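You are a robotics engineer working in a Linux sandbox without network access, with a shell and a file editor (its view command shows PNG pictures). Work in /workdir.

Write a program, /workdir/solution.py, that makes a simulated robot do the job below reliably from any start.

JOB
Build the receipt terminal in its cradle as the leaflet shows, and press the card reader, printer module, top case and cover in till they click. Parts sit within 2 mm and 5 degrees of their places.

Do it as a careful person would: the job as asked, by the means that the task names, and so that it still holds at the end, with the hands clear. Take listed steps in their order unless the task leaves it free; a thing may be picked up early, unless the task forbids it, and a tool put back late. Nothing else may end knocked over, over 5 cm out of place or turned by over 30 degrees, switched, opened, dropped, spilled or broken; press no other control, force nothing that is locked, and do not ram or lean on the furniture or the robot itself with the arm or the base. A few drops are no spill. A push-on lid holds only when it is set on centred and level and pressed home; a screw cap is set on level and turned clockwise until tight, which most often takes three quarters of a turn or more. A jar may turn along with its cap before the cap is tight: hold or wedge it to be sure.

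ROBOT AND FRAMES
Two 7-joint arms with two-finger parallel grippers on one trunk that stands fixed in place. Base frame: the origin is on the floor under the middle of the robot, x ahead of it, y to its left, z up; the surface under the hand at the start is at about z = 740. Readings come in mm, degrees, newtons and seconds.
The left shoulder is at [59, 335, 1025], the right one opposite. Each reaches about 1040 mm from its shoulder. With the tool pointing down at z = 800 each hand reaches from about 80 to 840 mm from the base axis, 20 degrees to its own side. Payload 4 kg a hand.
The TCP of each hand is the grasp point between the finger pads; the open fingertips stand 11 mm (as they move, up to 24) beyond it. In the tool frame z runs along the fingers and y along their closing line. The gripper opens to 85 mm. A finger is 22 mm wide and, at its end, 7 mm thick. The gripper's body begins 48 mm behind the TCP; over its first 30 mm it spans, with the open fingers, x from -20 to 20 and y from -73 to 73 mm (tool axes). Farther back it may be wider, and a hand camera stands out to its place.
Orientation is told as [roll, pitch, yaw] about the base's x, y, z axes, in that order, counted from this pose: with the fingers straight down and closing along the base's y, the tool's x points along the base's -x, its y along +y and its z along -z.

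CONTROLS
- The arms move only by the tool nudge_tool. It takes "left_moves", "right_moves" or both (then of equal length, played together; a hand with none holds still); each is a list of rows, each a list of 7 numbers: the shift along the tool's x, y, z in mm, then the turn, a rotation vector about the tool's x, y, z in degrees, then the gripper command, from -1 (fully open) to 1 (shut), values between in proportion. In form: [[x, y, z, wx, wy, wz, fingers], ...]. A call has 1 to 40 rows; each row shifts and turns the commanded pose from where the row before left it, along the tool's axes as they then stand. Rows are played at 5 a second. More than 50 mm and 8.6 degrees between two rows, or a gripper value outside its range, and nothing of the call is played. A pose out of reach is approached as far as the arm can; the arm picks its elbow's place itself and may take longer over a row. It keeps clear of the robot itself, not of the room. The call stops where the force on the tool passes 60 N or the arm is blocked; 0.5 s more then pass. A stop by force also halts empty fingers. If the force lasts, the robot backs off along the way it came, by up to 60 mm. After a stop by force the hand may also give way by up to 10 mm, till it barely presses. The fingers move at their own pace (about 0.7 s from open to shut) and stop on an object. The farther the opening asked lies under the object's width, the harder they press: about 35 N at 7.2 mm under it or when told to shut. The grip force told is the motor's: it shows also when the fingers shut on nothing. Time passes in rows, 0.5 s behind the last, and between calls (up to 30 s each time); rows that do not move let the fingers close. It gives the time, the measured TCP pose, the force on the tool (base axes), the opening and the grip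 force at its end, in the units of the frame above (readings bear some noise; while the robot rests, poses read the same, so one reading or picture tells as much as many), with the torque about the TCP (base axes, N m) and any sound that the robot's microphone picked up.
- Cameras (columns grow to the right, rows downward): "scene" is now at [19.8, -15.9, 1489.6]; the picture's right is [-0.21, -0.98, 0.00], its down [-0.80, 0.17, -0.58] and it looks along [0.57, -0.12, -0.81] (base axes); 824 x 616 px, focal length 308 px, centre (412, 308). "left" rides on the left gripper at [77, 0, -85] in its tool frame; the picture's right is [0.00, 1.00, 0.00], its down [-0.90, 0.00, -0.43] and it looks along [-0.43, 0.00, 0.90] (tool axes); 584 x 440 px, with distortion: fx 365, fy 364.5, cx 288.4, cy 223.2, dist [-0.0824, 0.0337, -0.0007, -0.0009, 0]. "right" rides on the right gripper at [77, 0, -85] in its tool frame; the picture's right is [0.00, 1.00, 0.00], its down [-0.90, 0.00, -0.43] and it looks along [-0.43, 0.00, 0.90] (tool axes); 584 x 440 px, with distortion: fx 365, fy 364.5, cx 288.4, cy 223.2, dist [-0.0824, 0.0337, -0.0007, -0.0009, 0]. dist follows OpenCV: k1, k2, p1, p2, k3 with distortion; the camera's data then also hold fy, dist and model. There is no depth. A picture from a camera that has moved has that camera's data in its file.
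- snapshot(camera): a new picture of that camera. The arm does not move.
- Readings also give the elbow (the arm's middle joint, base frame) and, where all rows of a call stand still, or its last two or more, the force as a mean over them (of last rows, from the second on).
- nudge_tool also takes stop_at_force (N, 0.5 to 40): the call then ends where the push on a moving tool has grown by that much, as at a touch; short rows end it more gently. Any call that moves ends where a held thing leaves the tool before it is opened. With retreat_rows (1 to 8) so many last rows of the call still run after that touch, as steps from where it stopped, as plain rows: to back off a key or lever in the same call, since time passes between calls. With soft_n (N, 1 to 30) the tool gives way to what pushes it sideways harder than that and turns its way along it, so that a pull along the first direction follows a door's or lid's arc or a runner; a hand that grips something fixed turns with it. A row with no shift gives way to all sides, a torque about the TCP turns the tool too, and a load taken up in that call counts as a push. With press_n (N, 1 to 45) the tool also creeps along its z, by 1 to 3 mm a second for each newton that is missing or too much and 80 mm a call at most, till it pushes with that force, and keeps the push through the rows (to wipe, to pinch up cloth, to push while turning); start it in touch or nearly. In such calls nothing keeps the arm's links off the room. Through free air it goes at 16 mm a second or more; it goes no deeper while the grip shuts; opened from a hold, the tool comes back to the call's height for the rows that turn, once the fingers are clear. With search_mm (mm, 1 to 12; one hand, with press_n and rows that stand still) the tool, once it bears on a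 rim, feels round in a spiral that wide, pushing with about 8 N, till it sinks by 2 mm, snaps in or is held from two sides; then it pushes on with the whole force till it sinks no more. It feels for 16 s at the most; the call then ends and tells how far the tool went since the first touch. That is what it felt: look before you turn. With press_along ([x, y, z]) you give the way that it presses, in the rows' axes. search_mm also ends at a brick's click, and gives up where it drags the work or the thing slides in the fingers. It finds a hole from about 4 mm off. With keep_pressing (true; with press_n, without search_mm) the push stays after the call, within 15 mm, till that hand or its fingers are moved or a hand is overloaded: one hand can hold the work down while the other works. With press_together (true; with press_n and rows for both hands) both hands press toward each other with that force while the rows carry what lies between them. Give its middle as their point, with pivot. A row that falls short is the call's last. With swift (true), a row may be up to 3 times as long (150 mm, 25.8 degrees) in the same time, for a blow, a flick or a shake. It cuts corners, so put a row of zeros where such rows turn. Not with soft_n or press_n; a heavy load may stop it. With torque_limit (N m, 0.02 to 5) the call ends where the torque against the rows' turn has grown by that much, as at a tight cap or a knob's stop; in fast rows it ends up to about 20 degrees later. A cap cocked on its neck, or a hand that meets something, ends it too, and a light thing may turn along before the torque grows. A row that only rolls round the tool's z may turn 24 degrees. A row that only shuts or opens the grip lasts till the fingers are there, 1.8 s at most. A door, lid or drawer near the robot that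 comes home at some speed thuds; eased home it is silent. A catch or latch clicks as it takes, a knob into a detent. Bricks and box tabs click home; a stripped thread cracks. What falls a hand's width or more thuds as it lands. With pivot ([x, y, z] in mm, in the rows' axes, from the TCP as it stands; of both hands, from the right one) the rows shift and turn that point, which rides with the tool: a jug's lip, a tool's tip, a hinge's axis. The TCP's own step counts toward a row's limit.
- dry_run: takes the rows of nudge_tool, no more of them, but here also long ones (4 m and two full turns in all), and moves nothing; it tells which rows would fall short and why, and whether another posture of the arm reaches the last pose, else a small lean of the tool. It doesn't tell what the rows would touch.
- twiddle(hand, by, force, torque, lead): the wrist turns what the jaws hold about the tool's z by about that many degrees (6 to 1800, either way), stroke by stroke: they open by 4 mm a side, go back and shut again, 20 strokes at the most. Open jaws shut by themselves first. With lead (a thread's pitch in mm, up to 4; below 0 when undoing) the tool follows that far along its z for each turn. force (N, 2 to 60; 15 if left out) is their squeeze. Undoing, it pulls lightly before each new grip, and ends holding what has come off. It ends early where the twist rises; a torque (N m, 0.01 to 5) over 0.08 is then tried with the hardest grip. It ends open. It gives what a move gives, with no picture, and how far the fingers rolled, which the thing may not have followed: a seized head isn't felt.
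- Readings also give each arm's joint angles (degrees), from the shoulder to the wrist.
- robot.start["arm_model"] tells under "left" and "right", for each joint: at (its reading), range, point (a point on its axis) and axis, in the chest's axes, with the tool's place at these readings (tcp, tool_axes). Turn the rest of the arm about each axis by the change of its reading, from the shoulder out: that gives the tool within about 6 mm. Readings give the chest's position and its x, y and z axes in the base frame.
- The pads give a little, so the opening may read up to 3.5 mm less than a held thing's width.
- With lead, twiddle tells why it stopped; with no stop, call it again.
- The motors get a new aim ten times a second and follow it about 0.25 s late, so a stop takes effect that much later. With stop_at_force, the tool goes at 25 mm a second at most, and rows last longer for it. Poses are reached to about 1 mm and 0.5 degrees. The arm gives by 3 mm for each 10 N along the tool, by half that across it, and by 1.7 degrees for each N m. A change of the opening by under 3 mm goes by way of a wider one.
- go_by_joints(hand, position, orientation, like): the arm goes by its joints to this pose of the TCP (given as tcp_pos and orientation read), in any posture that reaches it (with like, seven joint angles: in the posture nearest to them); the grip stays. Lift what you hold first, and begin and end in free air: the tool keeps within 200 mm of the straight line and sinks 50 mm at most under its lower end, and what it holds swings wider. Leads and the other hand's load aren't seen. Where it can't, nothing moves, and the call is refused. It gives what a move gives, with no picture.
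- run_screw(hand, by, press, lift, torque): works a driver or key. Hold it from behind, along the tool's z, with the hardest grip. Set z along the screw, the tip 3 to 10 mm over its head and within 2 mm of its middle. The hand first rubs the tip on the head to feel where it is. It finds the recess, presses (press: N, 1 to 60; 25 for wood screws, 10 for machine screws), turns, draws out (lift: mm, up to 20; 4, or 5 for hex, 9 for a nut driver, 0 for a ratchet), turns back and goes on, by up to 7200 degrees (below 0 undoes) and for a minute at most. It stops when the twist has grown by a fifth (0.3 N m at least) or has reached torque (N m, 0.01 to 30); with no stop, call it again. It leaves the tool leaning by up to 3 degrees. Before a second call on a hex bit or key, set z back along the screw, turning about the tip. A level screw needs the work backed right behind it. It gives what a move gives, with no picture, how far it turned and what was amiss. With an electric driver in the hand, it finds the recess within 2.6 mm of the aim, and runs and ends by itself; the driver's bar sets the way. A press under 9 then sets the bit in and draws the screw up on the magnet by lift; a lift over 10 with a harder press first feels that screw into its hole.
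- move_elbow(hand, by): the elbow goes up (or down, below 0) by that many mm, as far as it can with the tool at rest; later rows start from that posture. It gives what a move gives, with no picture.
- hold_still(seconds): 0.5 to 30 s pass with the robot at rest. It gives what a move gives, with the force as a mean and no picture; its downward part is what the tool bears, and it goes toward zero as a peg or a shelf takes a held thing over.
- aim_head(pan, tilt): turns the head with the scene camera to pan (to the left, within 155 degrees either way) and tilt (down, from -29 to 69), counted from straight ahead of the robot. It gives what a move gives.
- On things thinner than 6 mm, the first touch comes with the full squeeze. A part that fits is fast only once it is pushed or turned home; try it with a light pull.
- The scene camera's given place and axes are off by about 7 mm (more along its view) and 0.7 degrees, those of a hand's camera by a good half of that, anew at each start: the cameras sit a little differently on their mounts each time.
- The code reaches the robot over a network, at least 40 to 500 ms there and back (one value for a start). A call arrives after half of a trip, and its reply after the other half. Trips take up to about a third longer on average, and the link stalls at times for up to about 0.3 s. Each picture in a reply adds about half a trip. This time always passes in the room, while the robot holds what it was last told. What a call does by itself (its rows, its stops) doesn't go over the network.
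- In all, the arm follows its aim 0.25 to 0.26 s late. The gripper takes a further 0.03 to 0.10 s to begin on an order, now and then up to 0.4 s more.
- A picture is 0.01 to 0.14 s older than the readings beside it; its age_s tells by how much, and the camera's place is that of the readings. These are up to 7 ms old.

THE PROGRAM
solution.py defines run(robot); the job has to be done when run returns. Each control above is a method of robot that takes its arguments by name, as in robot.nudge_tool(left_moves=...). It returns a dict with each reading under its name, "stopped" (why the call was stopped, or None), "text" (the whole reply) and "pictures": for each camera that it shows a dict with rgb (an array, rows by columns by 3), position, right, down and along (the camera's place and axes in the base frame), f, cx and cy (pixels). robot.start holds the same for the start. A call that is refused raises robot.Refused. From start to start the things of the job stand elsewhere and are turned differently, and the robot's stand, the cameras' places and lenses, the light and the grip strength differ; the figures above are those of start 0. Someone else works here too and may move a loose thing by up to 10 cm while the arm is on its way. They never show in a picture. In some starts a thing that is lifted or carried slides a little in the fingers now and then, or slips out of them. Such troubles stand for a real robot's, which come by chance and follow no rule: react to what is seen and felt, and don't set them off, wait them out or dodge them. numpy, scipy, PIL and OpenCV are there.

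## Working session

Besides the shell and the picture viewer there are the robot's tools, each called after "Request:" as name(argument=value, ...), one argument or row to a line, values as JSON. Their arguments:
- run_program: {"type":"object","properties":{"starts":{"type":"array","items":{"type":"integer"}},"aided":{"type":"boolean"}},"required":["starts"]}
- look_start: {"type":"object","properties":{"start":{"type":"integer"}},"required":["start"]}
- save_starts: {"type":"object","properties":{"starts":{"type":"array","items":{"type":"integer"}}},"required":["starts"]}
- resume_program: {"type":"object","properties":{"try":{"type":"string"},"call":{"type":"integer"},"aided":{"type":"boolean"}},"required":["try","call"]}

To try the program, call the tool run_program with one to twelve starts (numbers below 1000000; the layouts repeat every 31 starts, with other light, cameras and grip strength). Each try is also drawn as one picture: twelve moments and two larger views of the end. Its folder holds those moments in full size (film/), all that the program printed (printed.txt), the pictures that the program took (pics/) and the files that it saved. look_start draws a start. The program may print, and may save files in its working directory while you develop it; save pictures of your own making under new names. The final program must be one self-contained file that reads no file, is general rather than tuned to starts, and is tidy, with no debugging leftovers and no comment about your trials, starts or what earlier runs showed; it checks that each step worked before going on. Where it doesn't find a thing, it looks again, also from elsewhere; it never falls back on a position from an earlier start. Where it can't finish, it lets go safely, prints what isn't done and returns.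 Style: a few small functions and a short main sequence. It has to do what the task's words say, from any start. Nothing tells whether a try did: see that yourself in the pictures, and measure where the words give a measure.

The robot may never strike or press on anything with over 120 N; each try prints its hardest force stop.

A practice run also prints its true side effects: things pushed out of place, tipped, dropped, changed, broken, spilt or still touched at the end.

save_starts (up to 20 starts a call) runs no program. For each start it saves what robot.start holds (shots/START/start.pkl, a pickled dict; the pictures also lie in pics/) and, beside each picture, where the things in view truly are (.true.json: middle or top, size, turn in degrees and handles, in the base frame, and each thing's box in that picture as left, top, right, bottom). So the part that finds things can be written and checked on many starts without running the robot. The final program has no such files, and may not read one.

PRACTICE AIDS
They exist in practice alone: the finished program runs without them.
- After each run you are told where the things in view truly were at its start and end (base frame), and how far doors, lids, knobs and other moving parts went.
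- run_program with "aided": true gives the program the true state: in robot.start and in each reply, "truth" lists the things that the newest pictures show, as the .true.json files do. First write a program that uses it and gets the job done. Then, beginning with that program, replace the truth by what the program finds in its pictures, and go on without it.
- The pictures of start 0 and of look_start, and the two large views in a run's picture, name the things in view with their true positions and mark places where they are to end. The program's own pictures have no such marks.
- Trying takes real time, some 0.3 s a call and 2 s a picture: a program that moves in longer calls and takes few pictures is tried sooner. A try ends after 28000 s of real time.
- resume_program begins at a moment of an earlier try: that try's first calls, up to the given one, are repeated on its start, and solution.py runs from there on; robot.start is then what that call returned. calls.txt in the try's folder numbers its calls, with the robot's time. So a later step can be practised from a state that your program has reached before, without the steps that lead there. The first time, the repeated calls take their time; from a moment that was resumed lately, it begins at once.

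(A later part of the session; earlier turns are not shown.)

```bash
cd /workdir && cat dev/p3_motion.py dev/p4_find.py
```

```text
# ---------------------------------------------------------------- moving

DOWN = np.diag([-1.0, 1, -1, 1])
CAMERA = np.array([[0, -0.9026, -0.4305, 77], [1, 0, 0, 0], [0, -0.4305, 0.9026, -85], [0, 0, 0, 1]])
WRIST, ARM_REACH = 309.5, 718


class Trouble(Exception):
    """A step did not work, and may be tried again."""


class Stuck(Exception):
    """The job cannot go on."""


def tool_pose(position, spin, lean=(0, 0, 0)):
    """The tool pointing down, spun about the vertical and then leant by a rotation vector."""
    return pose(position, lean) @ flat(0, 0, 0, spin) @ DOWN


def lean_of(tool):
    return unit(np.cross(tool[:3, 2], (0, 0, 1))) * tilt_of(tool @ DOWN)


class Hand:
    """One arm with its gripper and camera; aim is the pose that it was last told, tool the one that it reads."""

    def __init__(self, robot, side):
        self.robot, self.side, self.sign = robot, side, 1 if side == "left" else -1
        self.shoulder = np.array([59, 335 * self.sign, 1025])
        self.opening, self.correction, self.clicks, self.load = 85, np.eye(4), 0, None
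        self.read(robot.start)
        self.aim = self.tool

    def read(self, reply):
        turn = Rotation.from_euler("xyz", reply[self.side + "_orientation"], degrees=True).as_rotvec(degrees=True)
        self.tool = pose(reply[self.side + "_tcp_pos"], turn) @ DOWN
        self.width, self.roll = reply[self.side + "_grip_width"], reply[self.side + "_joint angles"][6]
        self.reply = reply
        self.listen(reply)

    def listen(self, reply):
        """Count the catches that take, less those that let go."""
        heard = str(reply.get("heard"))
        self.clicks += heard.count("snap") - heard.count("pop")

    def stretch(self, tool):
        """From the shoulder to the wrist."""
        return apply(tool, (0, 0, -WRIST)) - self.shoulder

    def spin_of(self, tool, roll=0):
        """The tool's spin, counted as the last joint has to follow it, and that joint's angle (near roll)."""
        stretch = self.stretch(tool)
        middle = np.degrees(np.arctan2(stretch[1], stretch[0])) + self.sign * (175 - roll)
        beyond = wrap(yaw_of(pose(turn=-lean_of(tool)) @ tool @ DOWN) - middle)
        return middle + beyond, roll - self.sign * beyond

    def reaches(self, tool):
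        stretch = self.stretch(tool)
        return 330 < np.linalg.norm(stretch) < ARM_REACH and stretch[0] > 150 and abs(self.spin_of(tool)[1]) < 173

    def rows_to(self, targets, step):
        """Rows that lead from the aim through the targets."""
        poses, last = [self.aim], np.r_[self.aim[:3, 3], self.spin_of(self.aim, self.roll)[0], lean_of(self.aim)]
        for target in targets:
            goal = np.r_[target[:3, 3], self.spin_of(target)[0], lean_of(target)]
            if abs(wrap(goal[3] - last[3])) < 10 and np.linalg.norm(goal[:3] - last[:3]) < 100:
                goal[3] = last[3] + wrap(goal[3] - last[3])
            count = 1 + int(max(np.linalg.norm(goal[:3] - last[:3]) / step, np.linalg.norm(goal[3:] - last[3:]) / 8))
            poses += [tool_pose(p[:3], p[3], p[4:]) for p in np.linspace(last, goal, count + 1)[1:]]
            last = goal
        steps = [inv(a) @ b for a, b in zip(poses, poses[1:])]
        return [[*map(float, (*step[:3, 3], *turn_of(step), 1 - self.opening / 42.5))] for step in steps]

    def play(self, rows, **options):
        """Play the rows; tells whether they ran to their end."""
        for first in range(0, len(rows), 40):
            self.read(self.robot.nudge_tool(**{self.side + "_moves": rows[first:first + 40]}, **options))
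            if self.load and "left the tool" in str(self.reply["stopped"]):
                raise Trouble(f"the {self.load.part.name} has slipped out")
            if self.reply["stopped"]:
                return False
        return True

    def move(self, *targets, step=40):
        """Go through free air."""
        for _ in range(2):
            done = self.play(self.rows_to(targets, step))
            miss, turn = gap(self.tool, targets[-1])
            if done and miss < 3 and turn < 1.5:
                self.aim = targets[-1]
                return
            self.aim, targets = self.tool, targets[-1:]
            if not done:
                break
        if miss > 6 or turn > 3:
            raise Trouble(f"the {self.side} hand did not get to its place ({self.reply['stopped']})")

    def creep(self, target, force=5, step=2):
        """Go slowly until something pushes back with this force; tells whether something did."""
        done = self.play(self.rows_to([target], step), stop_at_force=force)
        self.aim = target if done else self.tool
        return not done

    def settle(self):
        self.read(self.robot.hold_still(seconds=0.5))

    def trim(self, target, within):
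        """Close in on a near target; each move misses by a little, and the shorter it is the less."""
        for _ in range(4):
            near = np.all(np.abs(self.tool[:3, 3] - target[:3, 3]) < (within, within, 0.6))
            if near and gap(self.tool, target)[1] < 1 or np.linalg.norm(self.reply[self.side + "_force"]) > 6:
                break
            self.aim = self.tool
            self.move(target, step=5)
        self.aim = self.tool

    def push(self, depth):
        """Aim this far below where the tool stands and back; the arm's give makes a force of about 1.5 N a mm."""
        self.aim = self.tool
        deep = raised(self.aim, -depth)
        self.play(self.rows_to([deep, deep, self.aim], 2.5))
        self.aim = self.tool

    def grip(self, opening):
        self.opening = float(np.clip(opening, 0, 85))
        self.play([[0, 0, 0, 0, 0, 0, 1 - self.opening / 42.5]])

    def holds_something(self):
        return self.width > self.opening + 1.5

    def look(self):
        self.settle()
        reply = self.robot.snapshot(camera=self.side)
        self.listen(reply)
        data, self.aim = dict(reply["pictures"][self.side], position=(self.tool @ CAMERA)[:3, 3]), self.tool
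        return Picture(data, self.correction, [(finger_shape(self.width), self.tool)])

    def viewpoint(self, point, distance, roll=140):
        """A pose, as upright as the arm's reach allows, from which the camera faces this point."""
        away = unit((point - self.shoulder) * (1, 1, 0))
        spin = np.degrees(np.arctan2(away[1], away[0])) + self.sign * (175 - roll)
        for lean in range(0, 50, 3):
            tool = tool_pose((0, 0, 0), spin, lean * np.cross(away, (0, 0, 1)))
            tool[:3, 3] = point - apply(tool @ CAMERA, (0, 0, distance))
            if np.linalg.norm(self.stretch(tool)) < ARM_REACH - 10:
                break
        return tool

    def park(self):
        """Rise and stand by at the hand's own side."""
        spin = self.sign * np.clip(self.sign * self.spin_of(self.aim, self.roll)[0], 40, 320)
        aside = tool_pose((400, 440 * self.sign, 960), spin)
        if gap(self.aim, aside)[0] > 10:
            self.move(raised(self.aim, max(0, 850 - self.aim[2, 3])), aside)


# ---------------------------------------------------------------- finding

BENCH_HEIGHT = 740
TABLE = [(BENCH, flat(0, 0, BENCH_HEIGHT))]
ON_PLANE, FREE = np.array([1, 1, 0, 0, 0, 1]), np.ones(6)
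CELL = 2.5
UPRIGHT, OVERTURNED = (0, 0, 0), ((180, 0, 0), (90, 0, 0), (-90, 0, 0), (0, 90, 0), (0, -90, 0))


def tone(colours):
    """Colours on a scale on which hue counts for more than shade."""
    logs = np.log(colours.astype(np.float32) + 30)
    return logs - 0.7 * logs.mean(-1, keepdims=True) - 1.4


def likeness(picture, shape, where, scene):
    """How well the picture's colours agree with the shape standing there (1 at best), by how much that is better
    than with the scene alone, and what share of the shape is in view."""
    spans, up = list(np.linspace(shape.low - 7, shape.high + 7, 40).T), np.abs(where[2, :3]).argmax()
    spans[up] = shape.top if tilt_of(where) < 45 else shape.middle[up]
    pixels = picture.project(apply(where, np.stack(np.meshgrid(*spans), -1).reshape(-1, 3)))
    pixels = pixels[picture.shows(pixels[None])[0]]
    if len(pixels) < 300:
        return 0.0, 0.0, 0.0
    (own, depth, _), (rest, behind, _) = (render(things, picture.pose[:3, 3], picture.rays(pixels))
                                          for things in ([(shape, where)], scene))
    tones = map(tone, (picture.sample(pixels[None])[0], np.where((depth < behind)[:, None], own, rest), rest))
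    seen, drawn, without = (unit((a - a.mean(0)).ravel()) for a in tones)
    return seen @ drawn, seen @ drawn - max(seen @ without, 0), len(pixels) / 40 ** 2


def mean_likeness(pictures, shape, where, scene):
    """The same over several pictures, with the share of the one that shows most."""
    alike, gain, shares = np.transpose([likeness(picture, shape, where, scene) for picture in pictures])
    return *np.array([alike, gain]) @ shares / (shares.sum() + 1e-9), shares.max()


def measure(pictures, shape, starts, scene, spread):
    """Fit the shape from each of these poses; returns the best pose and its merit, from edges and colours together."""
    results = []
    for start in starts:
        where, support = fit(pictures, shape, start, scene, spread)
        alike, gain, share = mean_likeness(pictures, shape, where, scene)
        merit = (alike + support) / 2 * np.clip(gain / 0.12, 0, 1) * min(share / 0.7, 1)
        sunk = max(BENCH_HEIGHT - 2 - shape.lowest(where), 0)
        results.append((where, merit - min(tilt_of(where), 30) / 1000 - sunk / 50))
    return best_of(results)


def best_of(results):
    return max(results, key=lambda result: result[1], default=(None, 0.0))


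def both_ways(where):
    return [where, where @ flat(0, 0, 0, 180)]


@functools.cache
def top_view(shape, yaw):
    """The shape on the bench from straight above: three planes of contrast, rows along x and columns along y."""
    where = flat(0, 0, 0, yaw) @ shape.laid(UPRIGHT)
    half = np.abs(apply(where, shape.corners)).max(0) + 7
    x, y = (np.arange(-round(h / CELL), round(h / CELL) + 1) * CELL for h in half[:2])
    view = tone(cv2.GaussianBlur(from_above([(shape, where), (BENCH, np.eye(4))], x, y)[0], (0, 0), 0.6))
    return (view - view.mean((0, 1))).transpose(2, 0, 1)


def match_maps(picture, shape, grid):
    """For each heading, how like the shape's top view the picture is round each point of this level grid."""
    pixels = picture.project(grid)
    view, shown = tone(cv2.GaussianBlur(picture.sample(pixels), (0, 0), 0.6)), picture.shows(pixels)
    view[~shown] = np.median(view[shown], axis=0)
    spectrum, squares, maps = rfft2(view.transpose(2, 0, 1)), np.sum(view ** 2, 2), []
    for yaw in range(0, 360, 12):
        template = top_view(shape, yaw)
        size = np.array(template.shape[1:])
        product = irfft2(np.sum(spectrum * rfft2(template, view.shape[:2]).conj(), 0)) / size.prod()
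        means, power = (cv2.blur(a, size[::-1].tolist()) for a in (view, squares))
        drawn = 3 * np.mean(template ** 2)
        seen = np.maximum(power - np.einsum("rck,rck->rc", means, means), 0.2 * drawn)
        maps.append(np.pad(product[:1 - size[0], :1 - size[1]], np.c_[size // 2, size // 2]) / np.sqrt(drawn * seen))
    return np.array(maps)


def sightings(picture, shape, height):
    """Where the picture looks most like the shape standing level at this height, as (match, pose)."""
    eye, ahead = picture.pose[:3, 3], picture.pose[:3, 2]
    middle = eye + ahead * (height + shape.top - eye[2]) / ahead[2]
    grid = middle + CELL * np.dstack([*np.indices((256, 256)) - 128, np.zeros((256, 256))])
    maps = match_maps(picture, shape, grid)
    best, yaws = maps.max(0), 12 * maps.argmax(0)
    peaks = zip(*np.nonzero((best == cv2.dilate(best, np.ones((11, 11)))) & (best > 0.12)))
    return [(best[peak], flat(*grid[peak][:2], height, yaws[peak]) @ shape.laid(UPRIGHT)) for peak in peaks]


def detect(pictures, shape, heights, scene, allowed=lambda where: True):
    """The shape's most likely level pose in any one of these pictures, among those allowed, and its merit."""
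    found = [(match, where, picture) for picture in pictures for height in heights
             for match, where in sightings(picture, shape, height) if allowed(where)]
    results = []
    for _, where, picture in sorted(found, key=lambda sighting: -sighting[0])[:16]:
        results.append(measure([picture], shape, both_ways(where), scene, (4, 4, 0, 0, 0, 6)))
        if len(results) > 3 and best_of(results)[1] > 0.7:
            break
    return best_of(results)


@functools.cache
def aspects(shape):
    """Lines of sight from all sides, each with points spread over what shows of the shape, their solids and area."""
    radius, result = np.linalg.norm(shape.size) / 2, []
    plane = np.stack(np.meshgrid(*[np.linspace(-radius, radius, 36)] * 2), -1).reshape(-1, 2)
    for *across, sight in Rotation.random(500, 0).as_matrix():
        origins = shape.middle + radius * sight + plane @ across
        depth, solid, _ = shape.cast(origins, np.tile(-sight, (len(origins), 1)))
        hits = np.flatnonzero(depth < np.inf)
        some = np.resize(np.random.default_rng(0).permutation(hits), 120)
        result.append((sight, origins[some] - depth[some, None] * sight - shape.middle, solid[some], len(hits)))
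    return [np.array(column) for column in zip(*result)]


def colour_clues(picture, shape, scene):
    """For every other pixel, how much better each solid's colour explains it than the scene, and the scene's depth."""
    pixels = np.stack(np.meshgrid(*(np.arange(0, size, 2) for size in picture.rgb.shape[1::-1])), -1)
    drawn, depth, _ = render(scene, picture.pose[:3, 3], picture.rays(pixels))
    seen, drawn = picture.sample(pixels), drawn.reshape(*pixels.shape[:2], 3)
    seen = tone(seen * np.median(drawn.sum(2) / (seen.sum(2) + 1)))
    misfits = np.log1p([70 * np.sum((seen - tone(colour)) ** 2, 2) for colour in (drawn, *0.9 * shape.colours)])
    clues = (misfits[0] - misfits[1:]) * picture.shows(pixels)
    clues[:, [0, -1]] = clues[:, :, [0, -1]] = 0
    return clues, depth.reshape(pixels.shape[:2])


def cells_at(coordinates, table):
    """The indices of the table's cells, each two units wide, at these coordinates."""
    return tuple(np.moveaxis(np.clip(coordinates / 2 + 0.5, 0, np.array(table.shape) - 1).astype(int), -1, 0))


class Search:
    """Tries many poses of a shape at once, given as middles and rotation matrices, on the colours of some pictures."""

    def __init__(self, pictures, shape, scene):
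        self.shape, self.views = shape, [(picture, *colour_clues(picture, shape, scene)) for picture in pictures]
        self.corner = apply(pictures[0].pose, (0, 0, 220))[:2] - 240
        self.floor = cv2.erode(from_above(scene, *(self.corner[:, None] + np.arange(0, 480, 2)))[1], np.ones((4, 4)))

    def height_of(self, points):
        return points[..., 2] - self.floor[cells_at(points[..., :2] - self.corner, self.floor)]

    def likely_places(self, points, count):
        """Those of the points that are in the open and show the most of the shape's colours round them."""
        points, size = points[self.height_of(points) > 0], [int(np.median(self.shape.size) / 2)] * 2
        heat = sum(cv2.blur(clues.max(0), size)[cells_at(picture.project(points)[:, ::-1], depth)]
                   for picture, clues, depth in self.views)
        return points[np.argsort(-heat)[:count]]

    def rate(self, middles, turns):
        """Lift each pose out of the things under it; returns the middles and how well the pictures bear them out."""
        outline = self.shape.points[::len(self.shape.points) // 80] - self.shape.middle
        sunk = -self.height_of(outline @ turns.transpose(0, 2, 1) + middles[:, None]).min(1)
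        middles, scores = middles + np.outer(np.maximum(sunk - 1, 0), (0, 0, 1)), 0
        sights, points, solids, areas = aspects(self.shape)
        for picture, clues, depth in self.views:
            eye = picture.pose[:3, 3]
            side = (np.einsum("nij,ni->nj", turns, eye - middles) @ sights.T).argmax(1)
            world = points[side] @ turns.transpose(0, 2, 1) + middles[:, None]
            cells = cells_at(picture.project(world)[..., ::-1], depth)
            in_front = np.linalg.norm(world - eye, axis=2) < depth[cells] + 3
            scores += areas[side] * np.mean(clues[(solids[side], *cells)] * in_front, 1)
        return middles, scores

    def rough_poses(self):
        """Distinct poses that suit the pictures, the best first: random ones, each bettered by smaller and smaller steps."""
        random = np.random.default_rng(0)
        middles = self.likely_places(random.uniform((80, 80, 0), (400, 400, 85), (200000, 3)) + (*self.corner, BENCH_HEIGHT), 4000)
        turns, scatter = Rotation.random(len(middles), 0).as_matrix(), 10.0
        for count in (500, 300, 200, 150, 100, 80, 60, 50, 50, 50):
            shifts, twists = random.standard_normal((2, 12, len(middles), 3)) * (np.arange(12) > 0)[:, None, None]
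            turns = np.array([Rotation.from_rotvec(0.35 * scatter * twist).as_matrix() @ turns for twist in twists])
            middles, scores = map(np.array, zip(*map(self.rate, middles + 5 * min(scatter, 1) * shifts, turns)))
            order = np.argsort(-scores.max(0))[:count]
            best = scores.argmax(0)[order], order
            middles, turns, scatter = middles[best], turns[best], min(0.8 * scatter, 1.2)
        poses = []
        for middle, turn in zip(middles, Rotation.from_matrix(turns).as_rotvec(degrees=True)):
            where = pose(middle, turn) @ pose(-self.shape.middle)
            if all(np.any(np.greater(gap(where, other), (8, 20))) for other in poses):
                poses.append(where)
        return poses


def detect_askew(pictures, shape, scene, allowed):
    """The pose and merit of a shape that may lie anyhow and on other things, from views of one place from all sides."""
    results = []
    for start in [where for where in Search(pictures, shape, scene).rough_poses() if allowed(where)][:12]:
        results.append(measure(pictures, shape, [start], scene, (3, 3, 3, 7, 7, 7)))
        if len(results) > 3 and best_of(results)[1] > 0.75:
            break
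    for where, _ in sorted(results, key=lambda result: -result[1])[:2]:
        flips = [moved(shape, where, np.r_[0, 0, 0, flip]) for flip in (UPRIGHT, *180 * np.eye(3))]
        results.append(measure(pictures, shape, flips, scene, (2, 2, 2, 4, 4, 4)))
    return best_of(results)
```

```bash
cd /workdir && cat dev/p5_work.py
```

```text
# ---------------------------------------------------------------- the parts

@dataclass(frozen=True)
class Grip:
    """A hold on a part, in the part's axes."""
    tips: tuple                  # where the fingertips are
    axis: int                    # the axis along which they close
    width: float
    lean: float = 24             # how far the hand may lean about that axis
    cost: float = 0
    up: tuple = field(default=(0, 0, 1), compare=False)

    def tool(self, flip, lean):
        """The tool's pose; flip (1 or -1) tells which way round the hand stands."""
        tips, closing = np.eye(4), flip * np.eye(3)[self.axis]
        tips[:3] = np.c_[np.cross(closing, self.up), closing, self.up, self.tips]
        leant = pose((0, 0, 11 * abs(np.sin(np.radians(lean)))), (0, lean, 0))
        return tips @ leant @ DOWN @ flat(0, 0, -tip_reach(self.width - 1))


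@dataclass(eq=False)
class Part:
    """A part of the terminal and how it goes in."""
    name: str
    shape: Shape
    seat: tuple                  # its x and z in the case
    entry: float                 # the height over the seat at which it meets its neighbours
    grips: list                  # the holds for which the case has room
    press: tuple = None          # for a part that clicks, the x and z at which a fingertip can press it
    turns: tuple = (0,)          # the ways round that it may sit
    slant: float = 0             # how far behind the seat it has to come in
    landing: np.ndarray = field(default_factory=pose)    # where it is let go, seen from the seat
    rest: float = 0              # how high over the bench it is laid out
    where: np.ndarray = None
    seated: bool = False
    doubts: int = 0              # how often it has been left in the case in vain
    missed: list = field(default_factory=list)           # the grips that have come to nothing

    def lies_flat(self):
        height = self.where[2, 3] - BENCH_HEIGHT
        return tilt_of(self.where) < 0.01 and min(abs(height), abs(height - self.rest)) < 0.01

    def spare_grips(self):
        """Holds across the whole part as it lies now, for setting it down in a better way."""
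        shape, vertical = self.shape, self.where[2, :3]
        waist = (*shape.middle[:2], shape.solids[0][0][:, 2].mean())
        for axis in np.flatnonzero((shape.size < 80) & (np.abs(vertical) < 0.75)):
            along = unit(np.cross(np.eye(3)[axis], vertical))
            up = np.cross(along, np.eye(3)[axis])
            for shift, depth in itertools.product((0, -0.25, 0.25), (6, 2.7)):
                tips = (shape.middle if axis == 2 else waist) + shift * along * shape.size - depth * up
                yield Grip(tuple(np.round(2 * tips) / 2), axis, shape.size[axis], 45, 12 + 24 * abs(shift) - depth, up)


def parts_list():
    """The parts in the leaflet's order."""
    nose_up = pose((13.6, 0, 0), (0, 12, 0)) @ flat(-14, 0, 0)
    return [
        Part("card reader", READER, (-77.8, 11), 5, [Grip((0, 0, 3.5), 0, 28, 9)], press=(0, 9.7), landing=nose_up),
        Part("battery", BATTERY, (-16, 11), 7, [Grip((-7, 0, 7.5), 1, 38, 21)]),
        Part("main board", BOARD, (-36, 30), 6, [Grip((0, 0, -4), 1, 56), Grip((0, 0, -0.7), 1, 56, 6, 5)], rest=14),
        Part("printer module", PRINTER, (69.5, 11), 24, [Grip((1.5, 0, 23), 1, 71)], press=(-16, 31.4)),
        Part("keypad", KEYPAD, (-68, 35.5), 8, [Grip((0, 0, 5.5), 0, 51.4, 12)]),
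        Part("display", DISPLAY, (-3, 35.5), 8, [Grip((0, 0, -0.7), 1, 76, 6)], turns=(0, 180)),
        Part("top case", TOP_CASE, (-35.5, 30), 18, [Grip((-7, 0, 18), 1, 78, 18)], press=(6.5, 16.2)),
        Part("paper roll", ROLL, (78, 15.4), 26, [Grip((0, 0, 20), 1, 57), Grip((0, 0, 27.3), 1, 57, 0, 60)],
             turns=(0, 180), landing=flat(0, 0, 7.1)),
        Part("cover", COVER, (69.5, 30), 24, [Grip((0, 0, 26), 1, 32), Grip((0, 0, 26), 0, 12, 24, 5)],
             press=(0, 35), slant=1.4)]


class Bench:
    """What is known of the things on the bench; the case lies in the cradle with a little play."""

    def __init__(self, robot):
        self.hands, self.parts = [Hand(robot, "left"), Hand(robot, "right")], parts_list()
        self.cradle, self.case, self.fixtures, self.shaken = None, None, [], False

    def scene(self, without=None):
        things = [*TABLE, (NEST, self.cradle), (CASE, self.case), *self.fixtures]
        things += [(part.shape, part.where) for part in self.parts]
        return [(shape, where) for shape, where in things if shape is not without and where is not None]

    def seats(self, part):
        return [self.case @ flat(part.seat[0], 0, part.seat[1], turn) for turn in part.turns]

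    def carry_height(self, part):
        return max(apply(where, shape.corners)[:, 2].max() for shape, where in self.scene(part.shape)) + 22

    def clicks(self):
        """The clicks heard beyond those of the seated parts; below 0, one of these has come loose."""
        return sum(hand.clicks for hand in self.hands) - sum(part.seated for part in self.parts if part.press)

    def nearest_hand(self, point):
        return min(self.hands, key=lambda hand: np.linalg.norm(point - hand.shoulder))

    def travel(self, hand, target):
        """Take the hand across the bench, with the other one out of the way and keeping off the leaflet."""
        self.hands[hand is self.hands[0]].park()
        limit = 700 if self.cradle is None else self.cradle[0, 3] + 130
        hand.move(*(flat(limit - tool[0, 3], 0, 0) @ tool for tool in (hand.aim, target)
                    if tool[0, 3] > limit and gap(hand.aim, target)[1] > 20), target)

    def views(self, hand, point, rolls, distance=220):
        """Pictures of the point from the sides that these angles of the last joint give, as far as there is room."""
        pictures, hand.opening = [], 85
        for roll in rolls:
            tool = hand.viewpoint(point, distance, roll)
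            if clearance(tool, 85, [(LEAFLET, self.cradle)]) > 15:
                self.travel(hand, tool)
                pictures.append(hand.look())
        return pictures


# ---------------------------------------------------------------- surveying

def survey(bench):
    """Pictures of the whole bench from both hands."""
    pictures = []
    for hand in bench.hands:
        hand.opening = 85
        for x, y in ((420, 340), (650, 330), (650, 110), (420, 110)):
            bench.travel(hand, tool_pose((x, y * hand.sign, 1005), 15 * hand.sign * (y > 200)))
            pictures.append((hand, hand.look()))
    return pictures


def calibrate_hand(bench, hand):
    """Look at the cradle from all round, to learn where it is and how the camera sits on the hand."""
    views = ((150, 260, -60), (100, 190, 60), (40, 260, 60), (-20, 190, -60), (-80, 260, -60), (-140, 190, 60))
    for _ in range(3):
        pictures = [picture for roll, distance, x in views
                    for picture in bench.views(hand, apply(bench.cradle, (x, 0, 20)), [roll], distance)]
        hand.correction, bench.cradle, miss = calibrate(pictures, bench.cradle)
        note("calibrated", hand.side, six(hand.correction), six(bench.cradle), round(miss, 2))
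        if miss < 0.5:
            return
    raise Stuck(f"the {hand.side} camera's pictures of the cradle do not agree")


def open_ground(bench, part, ruled_out=()):
    """A test for the places where the part could be: round the cradle, off the leaflets, and not in another thing."""
    others = [other.where for other in bench.parts if other is not part and other.where is not None and not other.seated]

    def allowed(where):
        x, y, _ = apply(inv(bench.cradle) @ where, part.shape.middle)
        in_cradle = abs(x) < 118 and abs(y) < 52 and part.shape.lowest(where) < BENCH_HEIGHT + 5
        in_leaflet = x > 195 and (abs(y) < 205 or y < -370)
        return (abs(y) < 500 and not in_cradle and not in_leaflet
                and all(gap(where, other)[0] > 25 for other in (*others, *ruled_out)))

    return allowed


def spot_part(bench, part, pictures, ruled_out=()):
    """Pick the part out in pictures of the whole bench; a faint likeness counts only where it is known to be missing."""
    heights = {BENCH_HEIGHT, BENCH_HEIGHT + part.rest}
    where, merit = detect(pictures, part.shape, heights, bench.scene(part.shape), open_ground(bench, part, ruled_out))
    note("spotted", part.name, where is not None and six(where), round(merit, 2))
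    if merit > (0.2 if ruled_out else 0.5):
        part.where = where


def get_bearings(bench):
    """Find the cradle, calibrate both cameras on it and find the parts."""
    for _ in range(2):
        views = survey(bench)
        where, merit = detect([picture for _, picture in views], CRADLE, [BENCH_HEIGHT], TABLE)
        if merit > 0.5:
            break
    else:
        raise Stuck("the cradle is not to be seen")
    bench.cradle = where
    for hand in bench.hands[::-1]:
        calibrate_hand(bench, hand)
    bench.case = bench.cradle
    for hand, picture in views:
        picture.pose = picture.reported @ hand.correction
    for part in sorted(bench.parts, key=lambda part: part.shape is PRINTER):
        spot_part(bench, part, [picture for _, picture in views])
    bench.fixtures = [(BOARD_REST, part.where) for part in bench.parts if part.rest and part.where is not None]


def level_pose(part, where):
    """The nearest pose in which the part lies flat on the bench or on its rest."""
    x, y, z = apply(where, part.shape.middle) - part.shape.middle * (0, 0, 1)
    level = flat(x, y, min((BENCH_HEIGHT, BENCH_HEIGHT + part.rest), key=lambda height: abs(height - z)), yaw_of(where))
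    return level @ flat(*-part.shape.middle[:2], 0)


def examine(bench, part, again=True):
    """Look for the part from close by, round where it is thought to be; tells whether it is there."""
    shape, scene = part.shape, bench.scene(part.shape)
    point = apply(level_pose(part, part.where), shape.middle)
    hand = bench.nearest_hand(point)
    pictures = bench.views(hand, point, (20, 140)) or bench.views(hand, point, (175,), 300)
    where, merit = measure(pictures, shape, both_ways(level_pose(part, part.where)), scene, (4, 4, 0, 0, 0, 4))
    note("close", part.name, six(where), round(merit, 2))
    if merit < 0.62 or not part.lies_flat():
        pictures += bench.views(hand, point, (80, -100), 290)
        where, merit = detect_askew(pictures, shape, [*scene, (LEAFLET, bench.cradle)], open_ground(bench, part))
        note("askew", part.name, where is not None and six(where), round(merit, 2))
        if where is not None:
            level, level_merit = measure(pictures, shape, both_ways(level_pose(part, where)), scene, 2 * ON_PLANE)
            note("level", six(level), round(level_merit, 2))
            where, merit = best_of([(where, merit), (level, level_merit + 0.04)])
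    if again and merit > 0.35 and np.linalg.norm((apply(where, shape.middle) - point)[:2]) > 60:
        part.where = where
        return examine(bench, part, False)
    if merit < 0.52:
        return False
    spin = np.degrees(np.arctan2(where[2, 0], where[2, 2])) * (shape is ROLL)
    part.where = moved(shape, where, np.array((0, 0, 0, 0, spin, 0)))
    return True


def locate(bench, part):
    """Measure where the part lies; if it is not where it was, look for it all over the bench and in the case."""
    ruled_out = []
    for attempt in range(5):
        if part.where is not None:
            if examine(bench, part):
                return
            ruled_out.append(part.where)
        if attempt in (1, 3):
            part.where = bench.cradle @ flat(55 * (attempt - 2), 0, 30)
        else:
            spot_part(bench, part, [picture for _, picture in survey(bench)], ruled_out)
    raise Stuck(f"the {part.name} is not to be seen")


# ---------------------------------------------------------------- planning

HAND_BODY = Shape(box((-20, 20), (-73, 73), (-78, -48), BLACK), box((-40, 100), (-40, 40), (-200, -70), BLACK))


@dataclass
class Plan:
    """One hand takes a part with this grip (tool is its pose in the part's axes) and brings it to the goal."""
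    cost: float
    hand: Hand
    grip: Grip
    tool: np.ndarray
    goal: np.ndarray
    seats: bool


def clearance(tool, opening, things):
    """How far the hand stays from these things."""
    fingers, room = finger_shape(opening), np.inf
    points = np.vstack([fingers.corners, fingers.points[::3], HAND_BODY.points[::4]])
    for shape, where in things:
        relative = inv(where) @ tool
        if np.linalg.norm(relative[:3, 3] - shape.middle) < 110 + 2 * tilt_of(tool @ DOWN) + np.linalg.norm(shape.size) / 2:
            room = min(room, shape.clearance(apply(relative, points)), fingers.clearance(apply(inv(relative), shape.points)))
    return room


def awkwardness(hand, grip, tool, lift, things):
    """The cost of holding a part with the tool at this pose, among these things; inf where the hand cannot."""
    above, lean = raised(tool, lift), max(tilt_of(tool @ DOWN) - 25, 0)
    if lean > 30 or finger_shape(grip.width).lowest(tool) < BENCH_HEIGHT - 3 or HAND_BODY.lowest(tool) < BENCH_HEIGHT + 10:
        return np.inf
    if not (hand.reaches(tool) and hand.reaches(above)):
        return np.inf
    room = clearance(tool, min(grip.width + 6, 85), things)
    stretch, roll = np.linalg.norm(hand.stretch(above)), abs(hand.spin_of(tool)[1]) + 1.5 * lean
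    across = -hand.sign * tool[1, 3]
    return (3 * max(5 - room, 0) ** 2 + max(stretch - 690, 0) / 3 + max(roll - 155, 0) / 2 + max(across - 120, 0) / 4
            + lean / 2)


def best_plan(bench, part, start, grips, goals, seats):
    """The best way to take the part in one of these grips from start to one of the goals, given as (pose, cost)."""
    best, height = Plan(np.inf, None, None, None, None, seats), bench.carry_height(part)
    leaflet = [(LEAFLET, bench.cradle)]
    things = leaflet + bench.scene(part.shape)[1:]
    for share, grip, hand, flip in itertools.product(sorted(range(-6, 7), key=abs), grips, bench.hands, (1, -1)):
        tool = grip.tool(flip, share * grip.lean / 6)
        cost = grip.cost + 3 * abs(share) + 10 * part.missed.count(grip) ** 2
        if cost + min(extra for _, extra in goals) < best.cost:
            cost += awkwardness(hand, grip, start @ tool, height - part.shape.lowest(start), things)
        for goal, extra in goals:
            if cost + extra < best.cost:
                end, near = (goal @ part.landing, leaflet) if seats else (goal, things)
                total = cost + extra + awkwardness(hand, grip, end @ tool, height - part.shape.lowest(end), near)
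                best = min(best, Plan(total, hand, grip, tool, goal, seats), key=lambda plan: plan.cost)
    return best


def seating_plan(bench, part, start):
    return best_plan(bench, part, start, part.grips, [(seat, 0) for seat in bench.seats(part)], True)


def free_places(bench, part):
    """The part at every heading on the roomiest spot in front of the cradle.

    An overturned part may also be set down on an edge, from which it falls on its feet, or on a side.
    """
    things = bench.scene(part.shape)[1:]

    def merit(point):
        room = min(np.linalg.norm(apply(where, shape.points)[:, :2] - point[:2], axis=1).min() for shape, where in things)
        return min(room - np.linalg.norm(part.shape.high[:2]), 45) - abs(point[1]) / 10 + point[0] / 50

    spot = max((apply(bench.cradle, (x, y, 0)) for x in range(-250, -160, 20) for y in range(-300, 301, 20)), key=merit)
    turns = [UPRIGHT]
    if tilt_of(part.where) > 40:
        turns += [*OVERTURNED, *(share * np.array(turn) for turn in OVERTURNED[1:] for share in (0.55, 0.78))]
    return [flat(*spot, yaw) @ part.shape.laid(turn) for turn in turns for yaw in range(0, 360, 30)]


def choose_plan(bench, part):
    """Straight into the case if that goes well; else first to a spot from which it does."""
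    plans = [seating_plan(bench, part, part.where)] if part.lies_flat() else []
    if not plans or plans[0].cost > 25:
        places = [(place, 25 + tilt_of(place) if tilt_of(place) > 1 else 10 + seating_plan(bench, part, place).cost)
                  for place in free_places(bench, part)]
        grips = [*part.grips * int(tilt_of(part.where) < 60), *part.spare_grips()]
        plans.append(best_plan(bench, part, part.where, grips, places, False))
    plan = min(plans, key=lambda plan: plan.cost)
    if plan.cost == np.inf:
        raise Stuck(f"the {part.name} is out of reach")
    return plan
```

```bash
cd /workdir && cat dev/p6_handle.py; cat dev/spy.py dev/build.sh dev/sum.sh dev/ed.py
```

```text
# ---------------------------------------------------------------- handling

class Load:
    """A part in a hand; held is its pose in the tool's axes."""

    def __init__(self, bench, part, plan):
        self.bench, self.part, self.hand, self.grip = bench, part, plan.hand, plan.grip
        pictures, scene = [self.hand.look()], bench.scene(part.shape)
        self.check_width()
        spread = 1.5 * ON_PLANE if part.lies_flat() else 3 * FREE
        where, support = fit(pictures, part.shape, part.where, scene, spread)
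        if support < 0.38 or gap(where, part.where)[0] > 2.7 * spread[0]:
            raise Trouble(f"the {part.name} does not lie in the fingers as it should")
        self.held = inv(self.hand.tool) @ where
        self.bias = inv(fit(pictures, part.shape, where, scene, FREE)[0]) @ where

    def check_width(self):
        if not self.hand.holds_something() or abs(self.hand.width - self.grip.width) > 4:
            raise Trouble(f"the {self.part.name} is not in the fingers")

    def where(self):
        return self.hand.tool @ self.held

    def tool_for(self, where):
        return where @ inv(self.held)

    def recheck(self):
        """Look whether the part has slid in the fingers; tells whether it can be made out."""
        pictures, shape, scene = [self.hand.look()], self.part.shape, self.bench.scene(self.part.shape)
        where = self.where()
        fits = (fit(pictures, shape, where, scene, spread) for spread in (FREE, (4, 4, 4, 6, 6, 2)))
        seen, support = max(fits, key=lambda result: result[1] - 0.01 * gap(result[0], where)[0])
        seen = seen @ self.bias
        note("in hand", six(inv(where) @ seen), round(support, 2))
        if support < 0.35:
            return False
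        shift, turn = gap(seen, where)
        if where[2, 3] - seen[2, 3] > 1.2 or shift > 2.6 or turn > 3.2:
            where = seen
        self.held = inv(self.hand.tool) @ fit(pictures, shape, where, scene, 0.7 * ON_PLANE)[0]
        return True

    def carry(self, goal, stop, spare=0):
        """Lift the part over the other things and bring it down to this height over the goal."""
        shape, height = self.part.shape, self.bench.carry_height(self.part) + spare
        self.hand.move(raised(self.hand.aim, max(height - shape.lowest(self.where()), 0)), step=15)
        self.bench.travel(self.hand, self.tool_for(raised(goal, max(height - shape.lowest(goal), stop))))
        self.check_width()
        self.hand.creep(self.tool_for(raised(goal, stop)), force=4, step=4)

    def release(self, away):
        """Open the fingers a little and leave in this direction."""
        self.part.where, self.hand.load = self.where(), None
        self.hand.grip(self.hand.width + 6)
        self.hand.move(pose(45 * np.array(away)) @ self.hand.aim, step=8)


def pick(bench, part, plan):
    """Look at the part from straight above, go down on it with care and take it."""
    hand, grip, shape, scene = plan.hand, plan.grip, part.shape, bench.scene(part.shape)
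    lift = bench.carry_height(part) - shape.lowest(part.where) + min(tilt_of(part.where), 30)
    hand.opening = min(grip.width + 24, 85)
    part.missed.append(grip)
    bench.travel(hand, raised(part.where @ plan.tool, lift))
    spread, spare = (3 * ON_PLANE, 6) if part.lies_flat() else (0.7 * FREE, 25)
    where, support = fit([hand.look()], shape, part.where, scene, spread)
    if support < 0.4:
        raise Trouble(f"the {part.name} is not where it was")
    part.where, grasp = where, where @ plan.tool
    play = max((10, 7, 4), key=lambda play: min(clearance(grasp, grip.width + play, scene[1:]), play / 2 - 3))
    hand.opening = min(grip.width + play, 85)
    start = where @ pose(np.multiply(grip.up, ((shape.corners - grip.tips) @ grip.up).max() + spare)) @ plan.tool
    hand.move(start, step=20)
    if play < 10:
        hand.trim(start, 0.6)
    hand.creep(grasp, 6)
    if hand.tool[2, 3] > grasp[2, 3] + 2.5:
        raise Trouble(f"the fingers met something at the {part.name}")
    hand.trim(grasp, 0.9)
    hand.grip(grip.width - 7.5)
    hand.load = Load(bench, part, plan)
    part.missed.pop()
    return hand.load


def put_down(load, place, spare=0):
    """Set the part down on the bench; spare is extra room under it on the way."""
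    spare += min(tilt_of(load.where()) + tilt_of(place), 90) / 3
    load.carry(place, 14 + spare, spare)
    if load.recheck():
        load.hand.creep(load.tool_for(raised(place, 10)), force=3, step=3)
    load.hand.creep(load.tool_for(raised(place, -5)), force=2, step=1.5)
    load.release(-load.hand.tool[:3, 2])
    load.part.where = level_pose(load.part, load.part.where)


def lower_in(load, seat):
    """Lower the part to its landing; where it catches, line it up anew, and then try a little to each side."""
    hand, part, height = load.hand, load.part, load.part.entry + 2
    snaps = part.press and part.shape is not READER
    load.carry(seat @ part.landing, height + 3)
    rings = [(r * np.cos(a), r * np.sin(a)) for r in (1, 2) for a in np.radians((180, 0, 90, 270)) + np.pi / 4 * (r - 1)]
    for x, y in [(0, 0), (0, 0), *rings]:
        load.check_width()
        if not load.recheck():
            raise Trouble(f"the {part.name} cannot be made out in the fingers")
        landing = flat(x, y, 0) @ seat @ part.landing
        hand.trim(load.tool_for(flat(part.slant * min(height / 16, 1), 0, height) @ landing), 0.45)
        hand.creep(load.tool_for(raised(landing, 1 if snaps else -2.5)), force=4, step=1)
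        short = load.where()[2, 3] - landing[2, 3]
        note("lowered", part.name, np.round((x, y), 1), six(inv(seat @ part.landing) @ load.where()), load.bench.clicks() > 0)
        if load.bench.clicks() > 0 or hand.holds_something() and short < (2.5 if snaps else 1.8):
            return
        height = short + 2.5
        hand.move(raised(hand.tool, 3), step=5)
    raise Trouble(f"the {part.name} catches on its way in")


def push_till_click(bench, hand, clicks):
    for depth in (6, 14):
        if bench.clicks() < clicks:
            hand.push(depth)
            note("pushed", six(hand.tool), bench.clicks() >= clicks)


def seat_part(load, seat):
    lower_in(load, seat)
    if load.part.press and load.part.shape is not READER:
        push_till_click(load.bench, load.hand, 1)
    load.release((0, 0, 1))


def press_home(bench, part, plan):
    """Press on the part with the shut fingertips until it clicks."""
    hand, clicks = plan.hand, bench.clicks() + 1
    touch = plan.goal @ flat(part.press[0], 0, part.press[1]) @ pose(turn=turn_of(plan.tool)) @ flat(0, 0, -tip_reach(0))
    hand.opening = 0
    bench.travel(hand, raised(touch, 45))
    hand.move(raised(touch, 24), step=10)
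    hand.creep(raised(touch, -3), force=3, step=1.5)
    note("fingertips", six(inv(touch) @ hand.tool), bench.clicks() >= clicks)
    if hand.tool[2, 3] < touch[2, 3] + 9:
        push_till_click(bench, hand, clicks)
    hand.move(raised(hand.aim, 45), step=10)


def nearest_seat(bench, part):
    return min(bench.seats(part), key=lambda seat: gap(seat, part.where)[1])


def near_seat(bench, part, above):
    """Whether the part lies in its place, or up to so much over it."""
    offset = inv(nearest_seat(bench, part)) @ part.where
    x, y, z = apply(offset, part.shape.middle) - part.shape.middle
    return np.hypot(x, y) < 2 + above / 5 and -2 < z < 2 + above and np.linalg.norm(turn_of(offset)) < 4 + 2 * above


def inspect(bench, hand, part):
    """Measure the case anew, and tell whether the part sits in its place."""
    part.where = nearest_seat(bench, part)
    pictures = bench.views(hand, apply(part.where, (0, 0, part.shape.top)), (20, 140), 230)
    case, support = fit(pictures, CASE, bench.case, bench.scene(CASE), 0.6 * ON_PLANE)
    if support > 0.4 and gap(case, bench.cradle)[0] < 2.5:
        bench.case = case
    seat = nearest_seat(bench, part)
    part.where, support = fit(pictures, part.shape, seat, bench.scene(part.shape), 1.5 * FREE)
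    note("inspect", part.name, six(inv(seat) @ part.where), round(support, 2), "case", six(inv(bench.cradle) @ bench.case))
    return support > 0.4 and near_seat(bench, part, 0)


def free_hands(bench):
    """Leave both hands empty and above the things; what one still carries is set down on a free spot."""
    for hand in bench.hands:
        hand.settle()
        load, hand.aim = hand.load, hand.tool
        if load and hand.holds_something():
            spare = 0 if abs(hand.width - load.grip.width) < 2 and load.recheck() else 50
            place = min(free_places(bench, load.part), key=lambda place: gap(place, load.where())[1] / 10
                        + awkwardness(hand, load.grip, load.tool_for(place), 60, []))
            put_down(load, place, spare)
        elif load:
            load.part.where, hand.load = load.where(), None
        if hand.holds_something():
            hand.grip(hand.width + 10)
        if hand.aim[2, 3] < 840:
            hand.move(raised(hand.aim, 850 - hand.aim[2, 3]), step=10)


def confirm_last(bench, hand):
    """After a mishap, see that the loose part put in last still sits, and put it back if not."""
    bench.shaken = False
    for part in [part for part in bench.parts if part.seated][-1:]:
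        if not part.press and not inspect(bench, hand, part):
            part.seated = False
            install(bench, part)


def refasten(bench):
    """If a catch has been heard to let go, press the parts that have clicked before until it takes again."""
    for part in [part for part in bench.parts[::-1] if part.seated and part.press]:
        if bench.clicks() < 0:
            press_home(bench, part, seating_plan(bench, part, nearest_seat(bench, part)))
    if bench.clicks() < 0:
        raise Trouble("a part has come loose and does not click again")


def attempt(bench, part):
    """One try at getting the part from where it is to its place, or to a spot from which that will go."""
    refasten(bench)
    locate(bench, part)
    if part.doubts < 2 and near_seat(bench, part, 4 if part.press else 0) or part.press and bench.clicks() > 0:
        plan = seating_plan(bench, part, nearest_seat(bench, part))
        note("## in place", part.name)
    else:
        plan, part.doubts = choose_plan(bench, part), 0
        note("## plan", part.name, plan.hand.side, round(plan.cost), "Grip", np.round(plan.grip.tips, 1), plan.grip.axis, lean_of(part.where @ plan.tool).round(), lean_of(plan.goal @ plan.tool).round(), "seat" if plan.seats else six(plan.goal))
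        if plan.seats and bench.shaken:
            confirm_last(bench, plan.hand)
        load = pick(bench, part, plan)
        if not plan.seats:
            put_down(load, plan.goal)
            return False
        seat_part(load, plan.goal)
    part.doubts += 1
    if part.press and bench.clicks() < 1:
        press_home(bench, part, plan)
    in_place = inspect(bench, plan.hand, part)
    if not (bench.clicks() > 0 if part.press else in_place):
        raise Trouble(f"the {part.name} does not sit in its place")
    return True


def install(bench, part):
    """Get the part into its place, starting afresh after each thing that goes wrong."""
    for count in range(12):
        try:
            if count:
                free_hands(bench)
            part.seated = attempt(bench, part)
        except Trouble as trouble:
            print(f"Starting again: {trouble}.")
            bench.shaken = True
        if part.seated:
            return
    raise Stuck(f"the {part.name} did not go in")


def run(robot):
    bench = Bench(robot)
    try:
        get_bearings(bench)
        for part in bench.parts:
            install(bench, part)
        print("The terminal is built.")
    except (Stuck, Trouble, robot.Refused) as trouble:
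        print(f"Stopped: {trouble}. Not done: {', '.join(part.name for part in bench.parts if not part.seated)}.")
    try:
        free_hands(bench)
        for hand in bench.hands:
            hand.park()
    except (Trouble, robot.Refused) as trouble:
        print(f"The hands are not parked: {trouble}.")


# ======== development harness
import pickle, time, traceback
np.set_printoptions(suppress=True, linewidth=220)
TRUE={'green battery':'battery','main board':'board','keypad':'keypad','display':'display','small paper roll':'roll','card reader':'reader','terminal printer module':'printer','top case':'top case','printer cover':'cover','bottom case':'cradle'}
NAMES={id(v):k for k,v in list(globals().items()) if isinstance(v,Shape)}
LOG=dict(calls=[],pics=[],fits=[],truth={},first={});TR=[]
def six(T): return np.r_[T[:3,3],turn_of(T)].round(2)
def tpose(t): return flat(*t['centre'][:2],740 if t['name']=='bottom case' else t['foot_top_z'][0],t.get('yaw',0)+90)
def note(*a): TR.append(' '.join(str(x) for x in a))
_print=print
def print(*a): _print(*a);note('##',*a)
class Spy:
    def __init__(s,r): s.r=r;s.start=r.start;s.Refused=r.Refused;s.n=0;s.side='left';s.see(r.start)
    def see(s,r):
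        for t in r.get('truth') or []:
            if t['name'] in TRUE: LOG['truth'][TRUE[t['name']]]=t;LOG['first'].setdefault(TRUE[t['name']],t)
    def __getattr__(s,name):
        def call(**k):
            r=getattr(s.r,name)(**k);s.n+=1;s.see(r)
            s.side='left' if 'left_moves' in k else 'right' if 'right_moves' in k else k.get('hand',s.side)
            d=s.side;o={a:b for a,b in k.items() if not a.endswith('_moves')}
            if name=='snapshot': s.truth=r.get('truth')
            elif name!='hold_still' or k['seconds']!=0.5:
                st=r.get('stopped') or ''
                note(s.n,d[0],len(k.get(d+'_moves',[])) or name,*[f'{a[:6]}={b}' for a,b in o.items()],*r.get(d+'_tcp_pos',[]),'|',*r.get(d+'_orientation',[]),'F',*r.get(d+'_force',[]),'w',r.get(d+'_grip_width'),'FORCE' if 'as was asked' in st else st,r.get('heard',''))
                if 'press_n' in k or name=='dry_run': note('   ',[l for l in r['text'].split('\n') if not l.startswith(('left','right','chest','head','t:'))])
            s.last=r;LOG['calls'].append((name,k,{a:b for a,b in r.items() if a not in('pictures','text','truth')}))
            return r
        return call
_look=Hand.look
def look(h):
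    p=_look(h);p.no=len(LOG['pics']);d=h.robot.last['pictures'][h.side]
    LOG['pics'].append(dict(side=h.side,data=dict(d,rgb=cv2.imencode('.png',d['rgb'])[1]),tool=h.tool,width=h.width,C=h.correction,call=h.robot.n,truth=h.robot.truth,force=h.reply.get(h.side+'_mean force')))
    note(h.robot.n,'pic',p.no,h.side,h.tool[:3,3].round(1),'F',h.reply.get(h.side+'_mean force'));return p
Hand.look=look
_fit=fit
def fit(pictures,shape,where,scene,spread,*a,**k):
    W,s=_fit(pictures,shape,where,scene,spread,*a,**k);picture=pictures[0]
    if not QUIET:
        LOG['fits'].append(dict(pic=picture.no,shape=NAMES[id(shape)],start=where,where=W,support=s,spread=spread,scene=[(NAMES[id(a)],b) for a,b in scene]))
        note('   fit',len(LOG['fits'])-1,'pic',picture.no,NAMES[id(shape)],six(inv(where)@W),'s',round(s,2))
    return W,s
QUIET=[]
def quiet(name):
    f=globals().get(name)
    def g(*a,**k):
        QUIET.append(1)
        try: return f(*a,**k)
        finally: QUIET.pop()
    if f: globals()[name]=g
quiet('calibrate');quiet('detect');quiet('detect_askew')
_askew=detect_askew
def detect_askew(pictures,shape,scene,allowed):
    t=time.time();W,m=_askew(pictures,shape,scene,allowed)
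    note('   askewno',len(LOG.get('askew',[])),'pics',pictures[0].no)
    LOG.setdefault('askew',[]).append(dict(pics=[p.no for p in pictures],shape=NAMES[id(shape)],scene=[(NAMES[id(a)],b) for a,b in scene],where=W,merit=m,time=time.time()-t))
    return W,m
main=run
def run(robot):
    try: main(Spy(robot))
    except Exception: print(traceback.format_exc()[-900:])
    pickle.dump(LOG,open('log.pkl','wb'));open('trace.txt','w').write('\n'.join(TR)+'\n')
#!/bin/bash
cd /workdir; cat dev/p[0-9]_*.py > dev/sol.py; cat dev/sol.py "$@" > solution.py
#!/bin/bash
# compact per-part summary of a run
for d in /workdir/runs/$1*; do echo "== $(basename $d)"; python - $d <<'P'
import sys,re
out=''
for l in open(sys.argv[1]+'/trace.txt'):
    l=re.sub(r'\[ +','[',re.sub(r' +',' ',l.strip()));n=[float(x) for m in re.findall(r'\[([^\]]*)\]',l) for x in m.split()] if not l[:1].isdigit() and not l.startswith('##') else []
    f=lambda *k:','.join(f'{n[i]:.1f}' for i in k)
    if l.startswith('## plan'): w=l.split(' Grip')[0].split();out+=f"\n{w[2][:5]} {w[-2][0]}{w[-1]} {'' if l.endswith('seat') else 'STAGE'+l.split('Grip')[1]}"
    elif l.startswith('## Starting again: dropped on'): pass
    elif l.startswith('##'): out+='\n  '+l
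    elif l.startswith('in hand') and (max(map(abs,n[:3]))>.7 or max(map(abs,n[3:]))>1.2 or float(l.split()[-1])<.5): out+=f' SLID({f(0,1,2,3,4,5)} s{l.split()[-1]})'
    elif l.startswith('askewno'): out+=f" #{l.split()[1]}p{l.split()[3]}"
    elif l.startswith('askew'): out+=f" ASKEW({f(0,1,2,3,4,5) if n else ''} m{l.split()[-1]})"
    elif l.startswith('level'): out+=f' lv{l.split()[-1]}'
    elif l.startswith('lowered'): out+=f' L({f(2,3,4)})'+'!'*l.endswith('True')
    elif l.startswith(('pushed','fingertips')): out+=(f' F({f(2)})' if l[0]=='f' else ' P')+'!'*l.endswith('True')
    elif l.startswith('inspect'): out+=f" I({f(0,1,2)} t{max(map(abs,n[3:6])):.1f} s{l.split('] ')[1].split()[0]} c{f(6,7)})"
    elif l.startswith('spotted') and float(l.split()[-1])<.62 or l.startswith('close') and .45<float(l.split()[-1])<.65: out+='\n  '+l
print(out)
P
done
import glob
def sub(f, old, new):
    s=open(f).read(); assert s.count(old)==1,(f,old,s.count(old)); open(f,'w').write(s.replace(old,new))
def between(f,a,b,new):
    s=open(f).read(); i=s.index(a); j=s.index(b,i) if b else len(s); open(f,'w').write(s[:i]+new+s[j:])
p1,p2,p3,p4,p5,p6=[glob.glob(f'/workdir/dev/p{k}_*.py')[0] for k in range(1,7)]
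```

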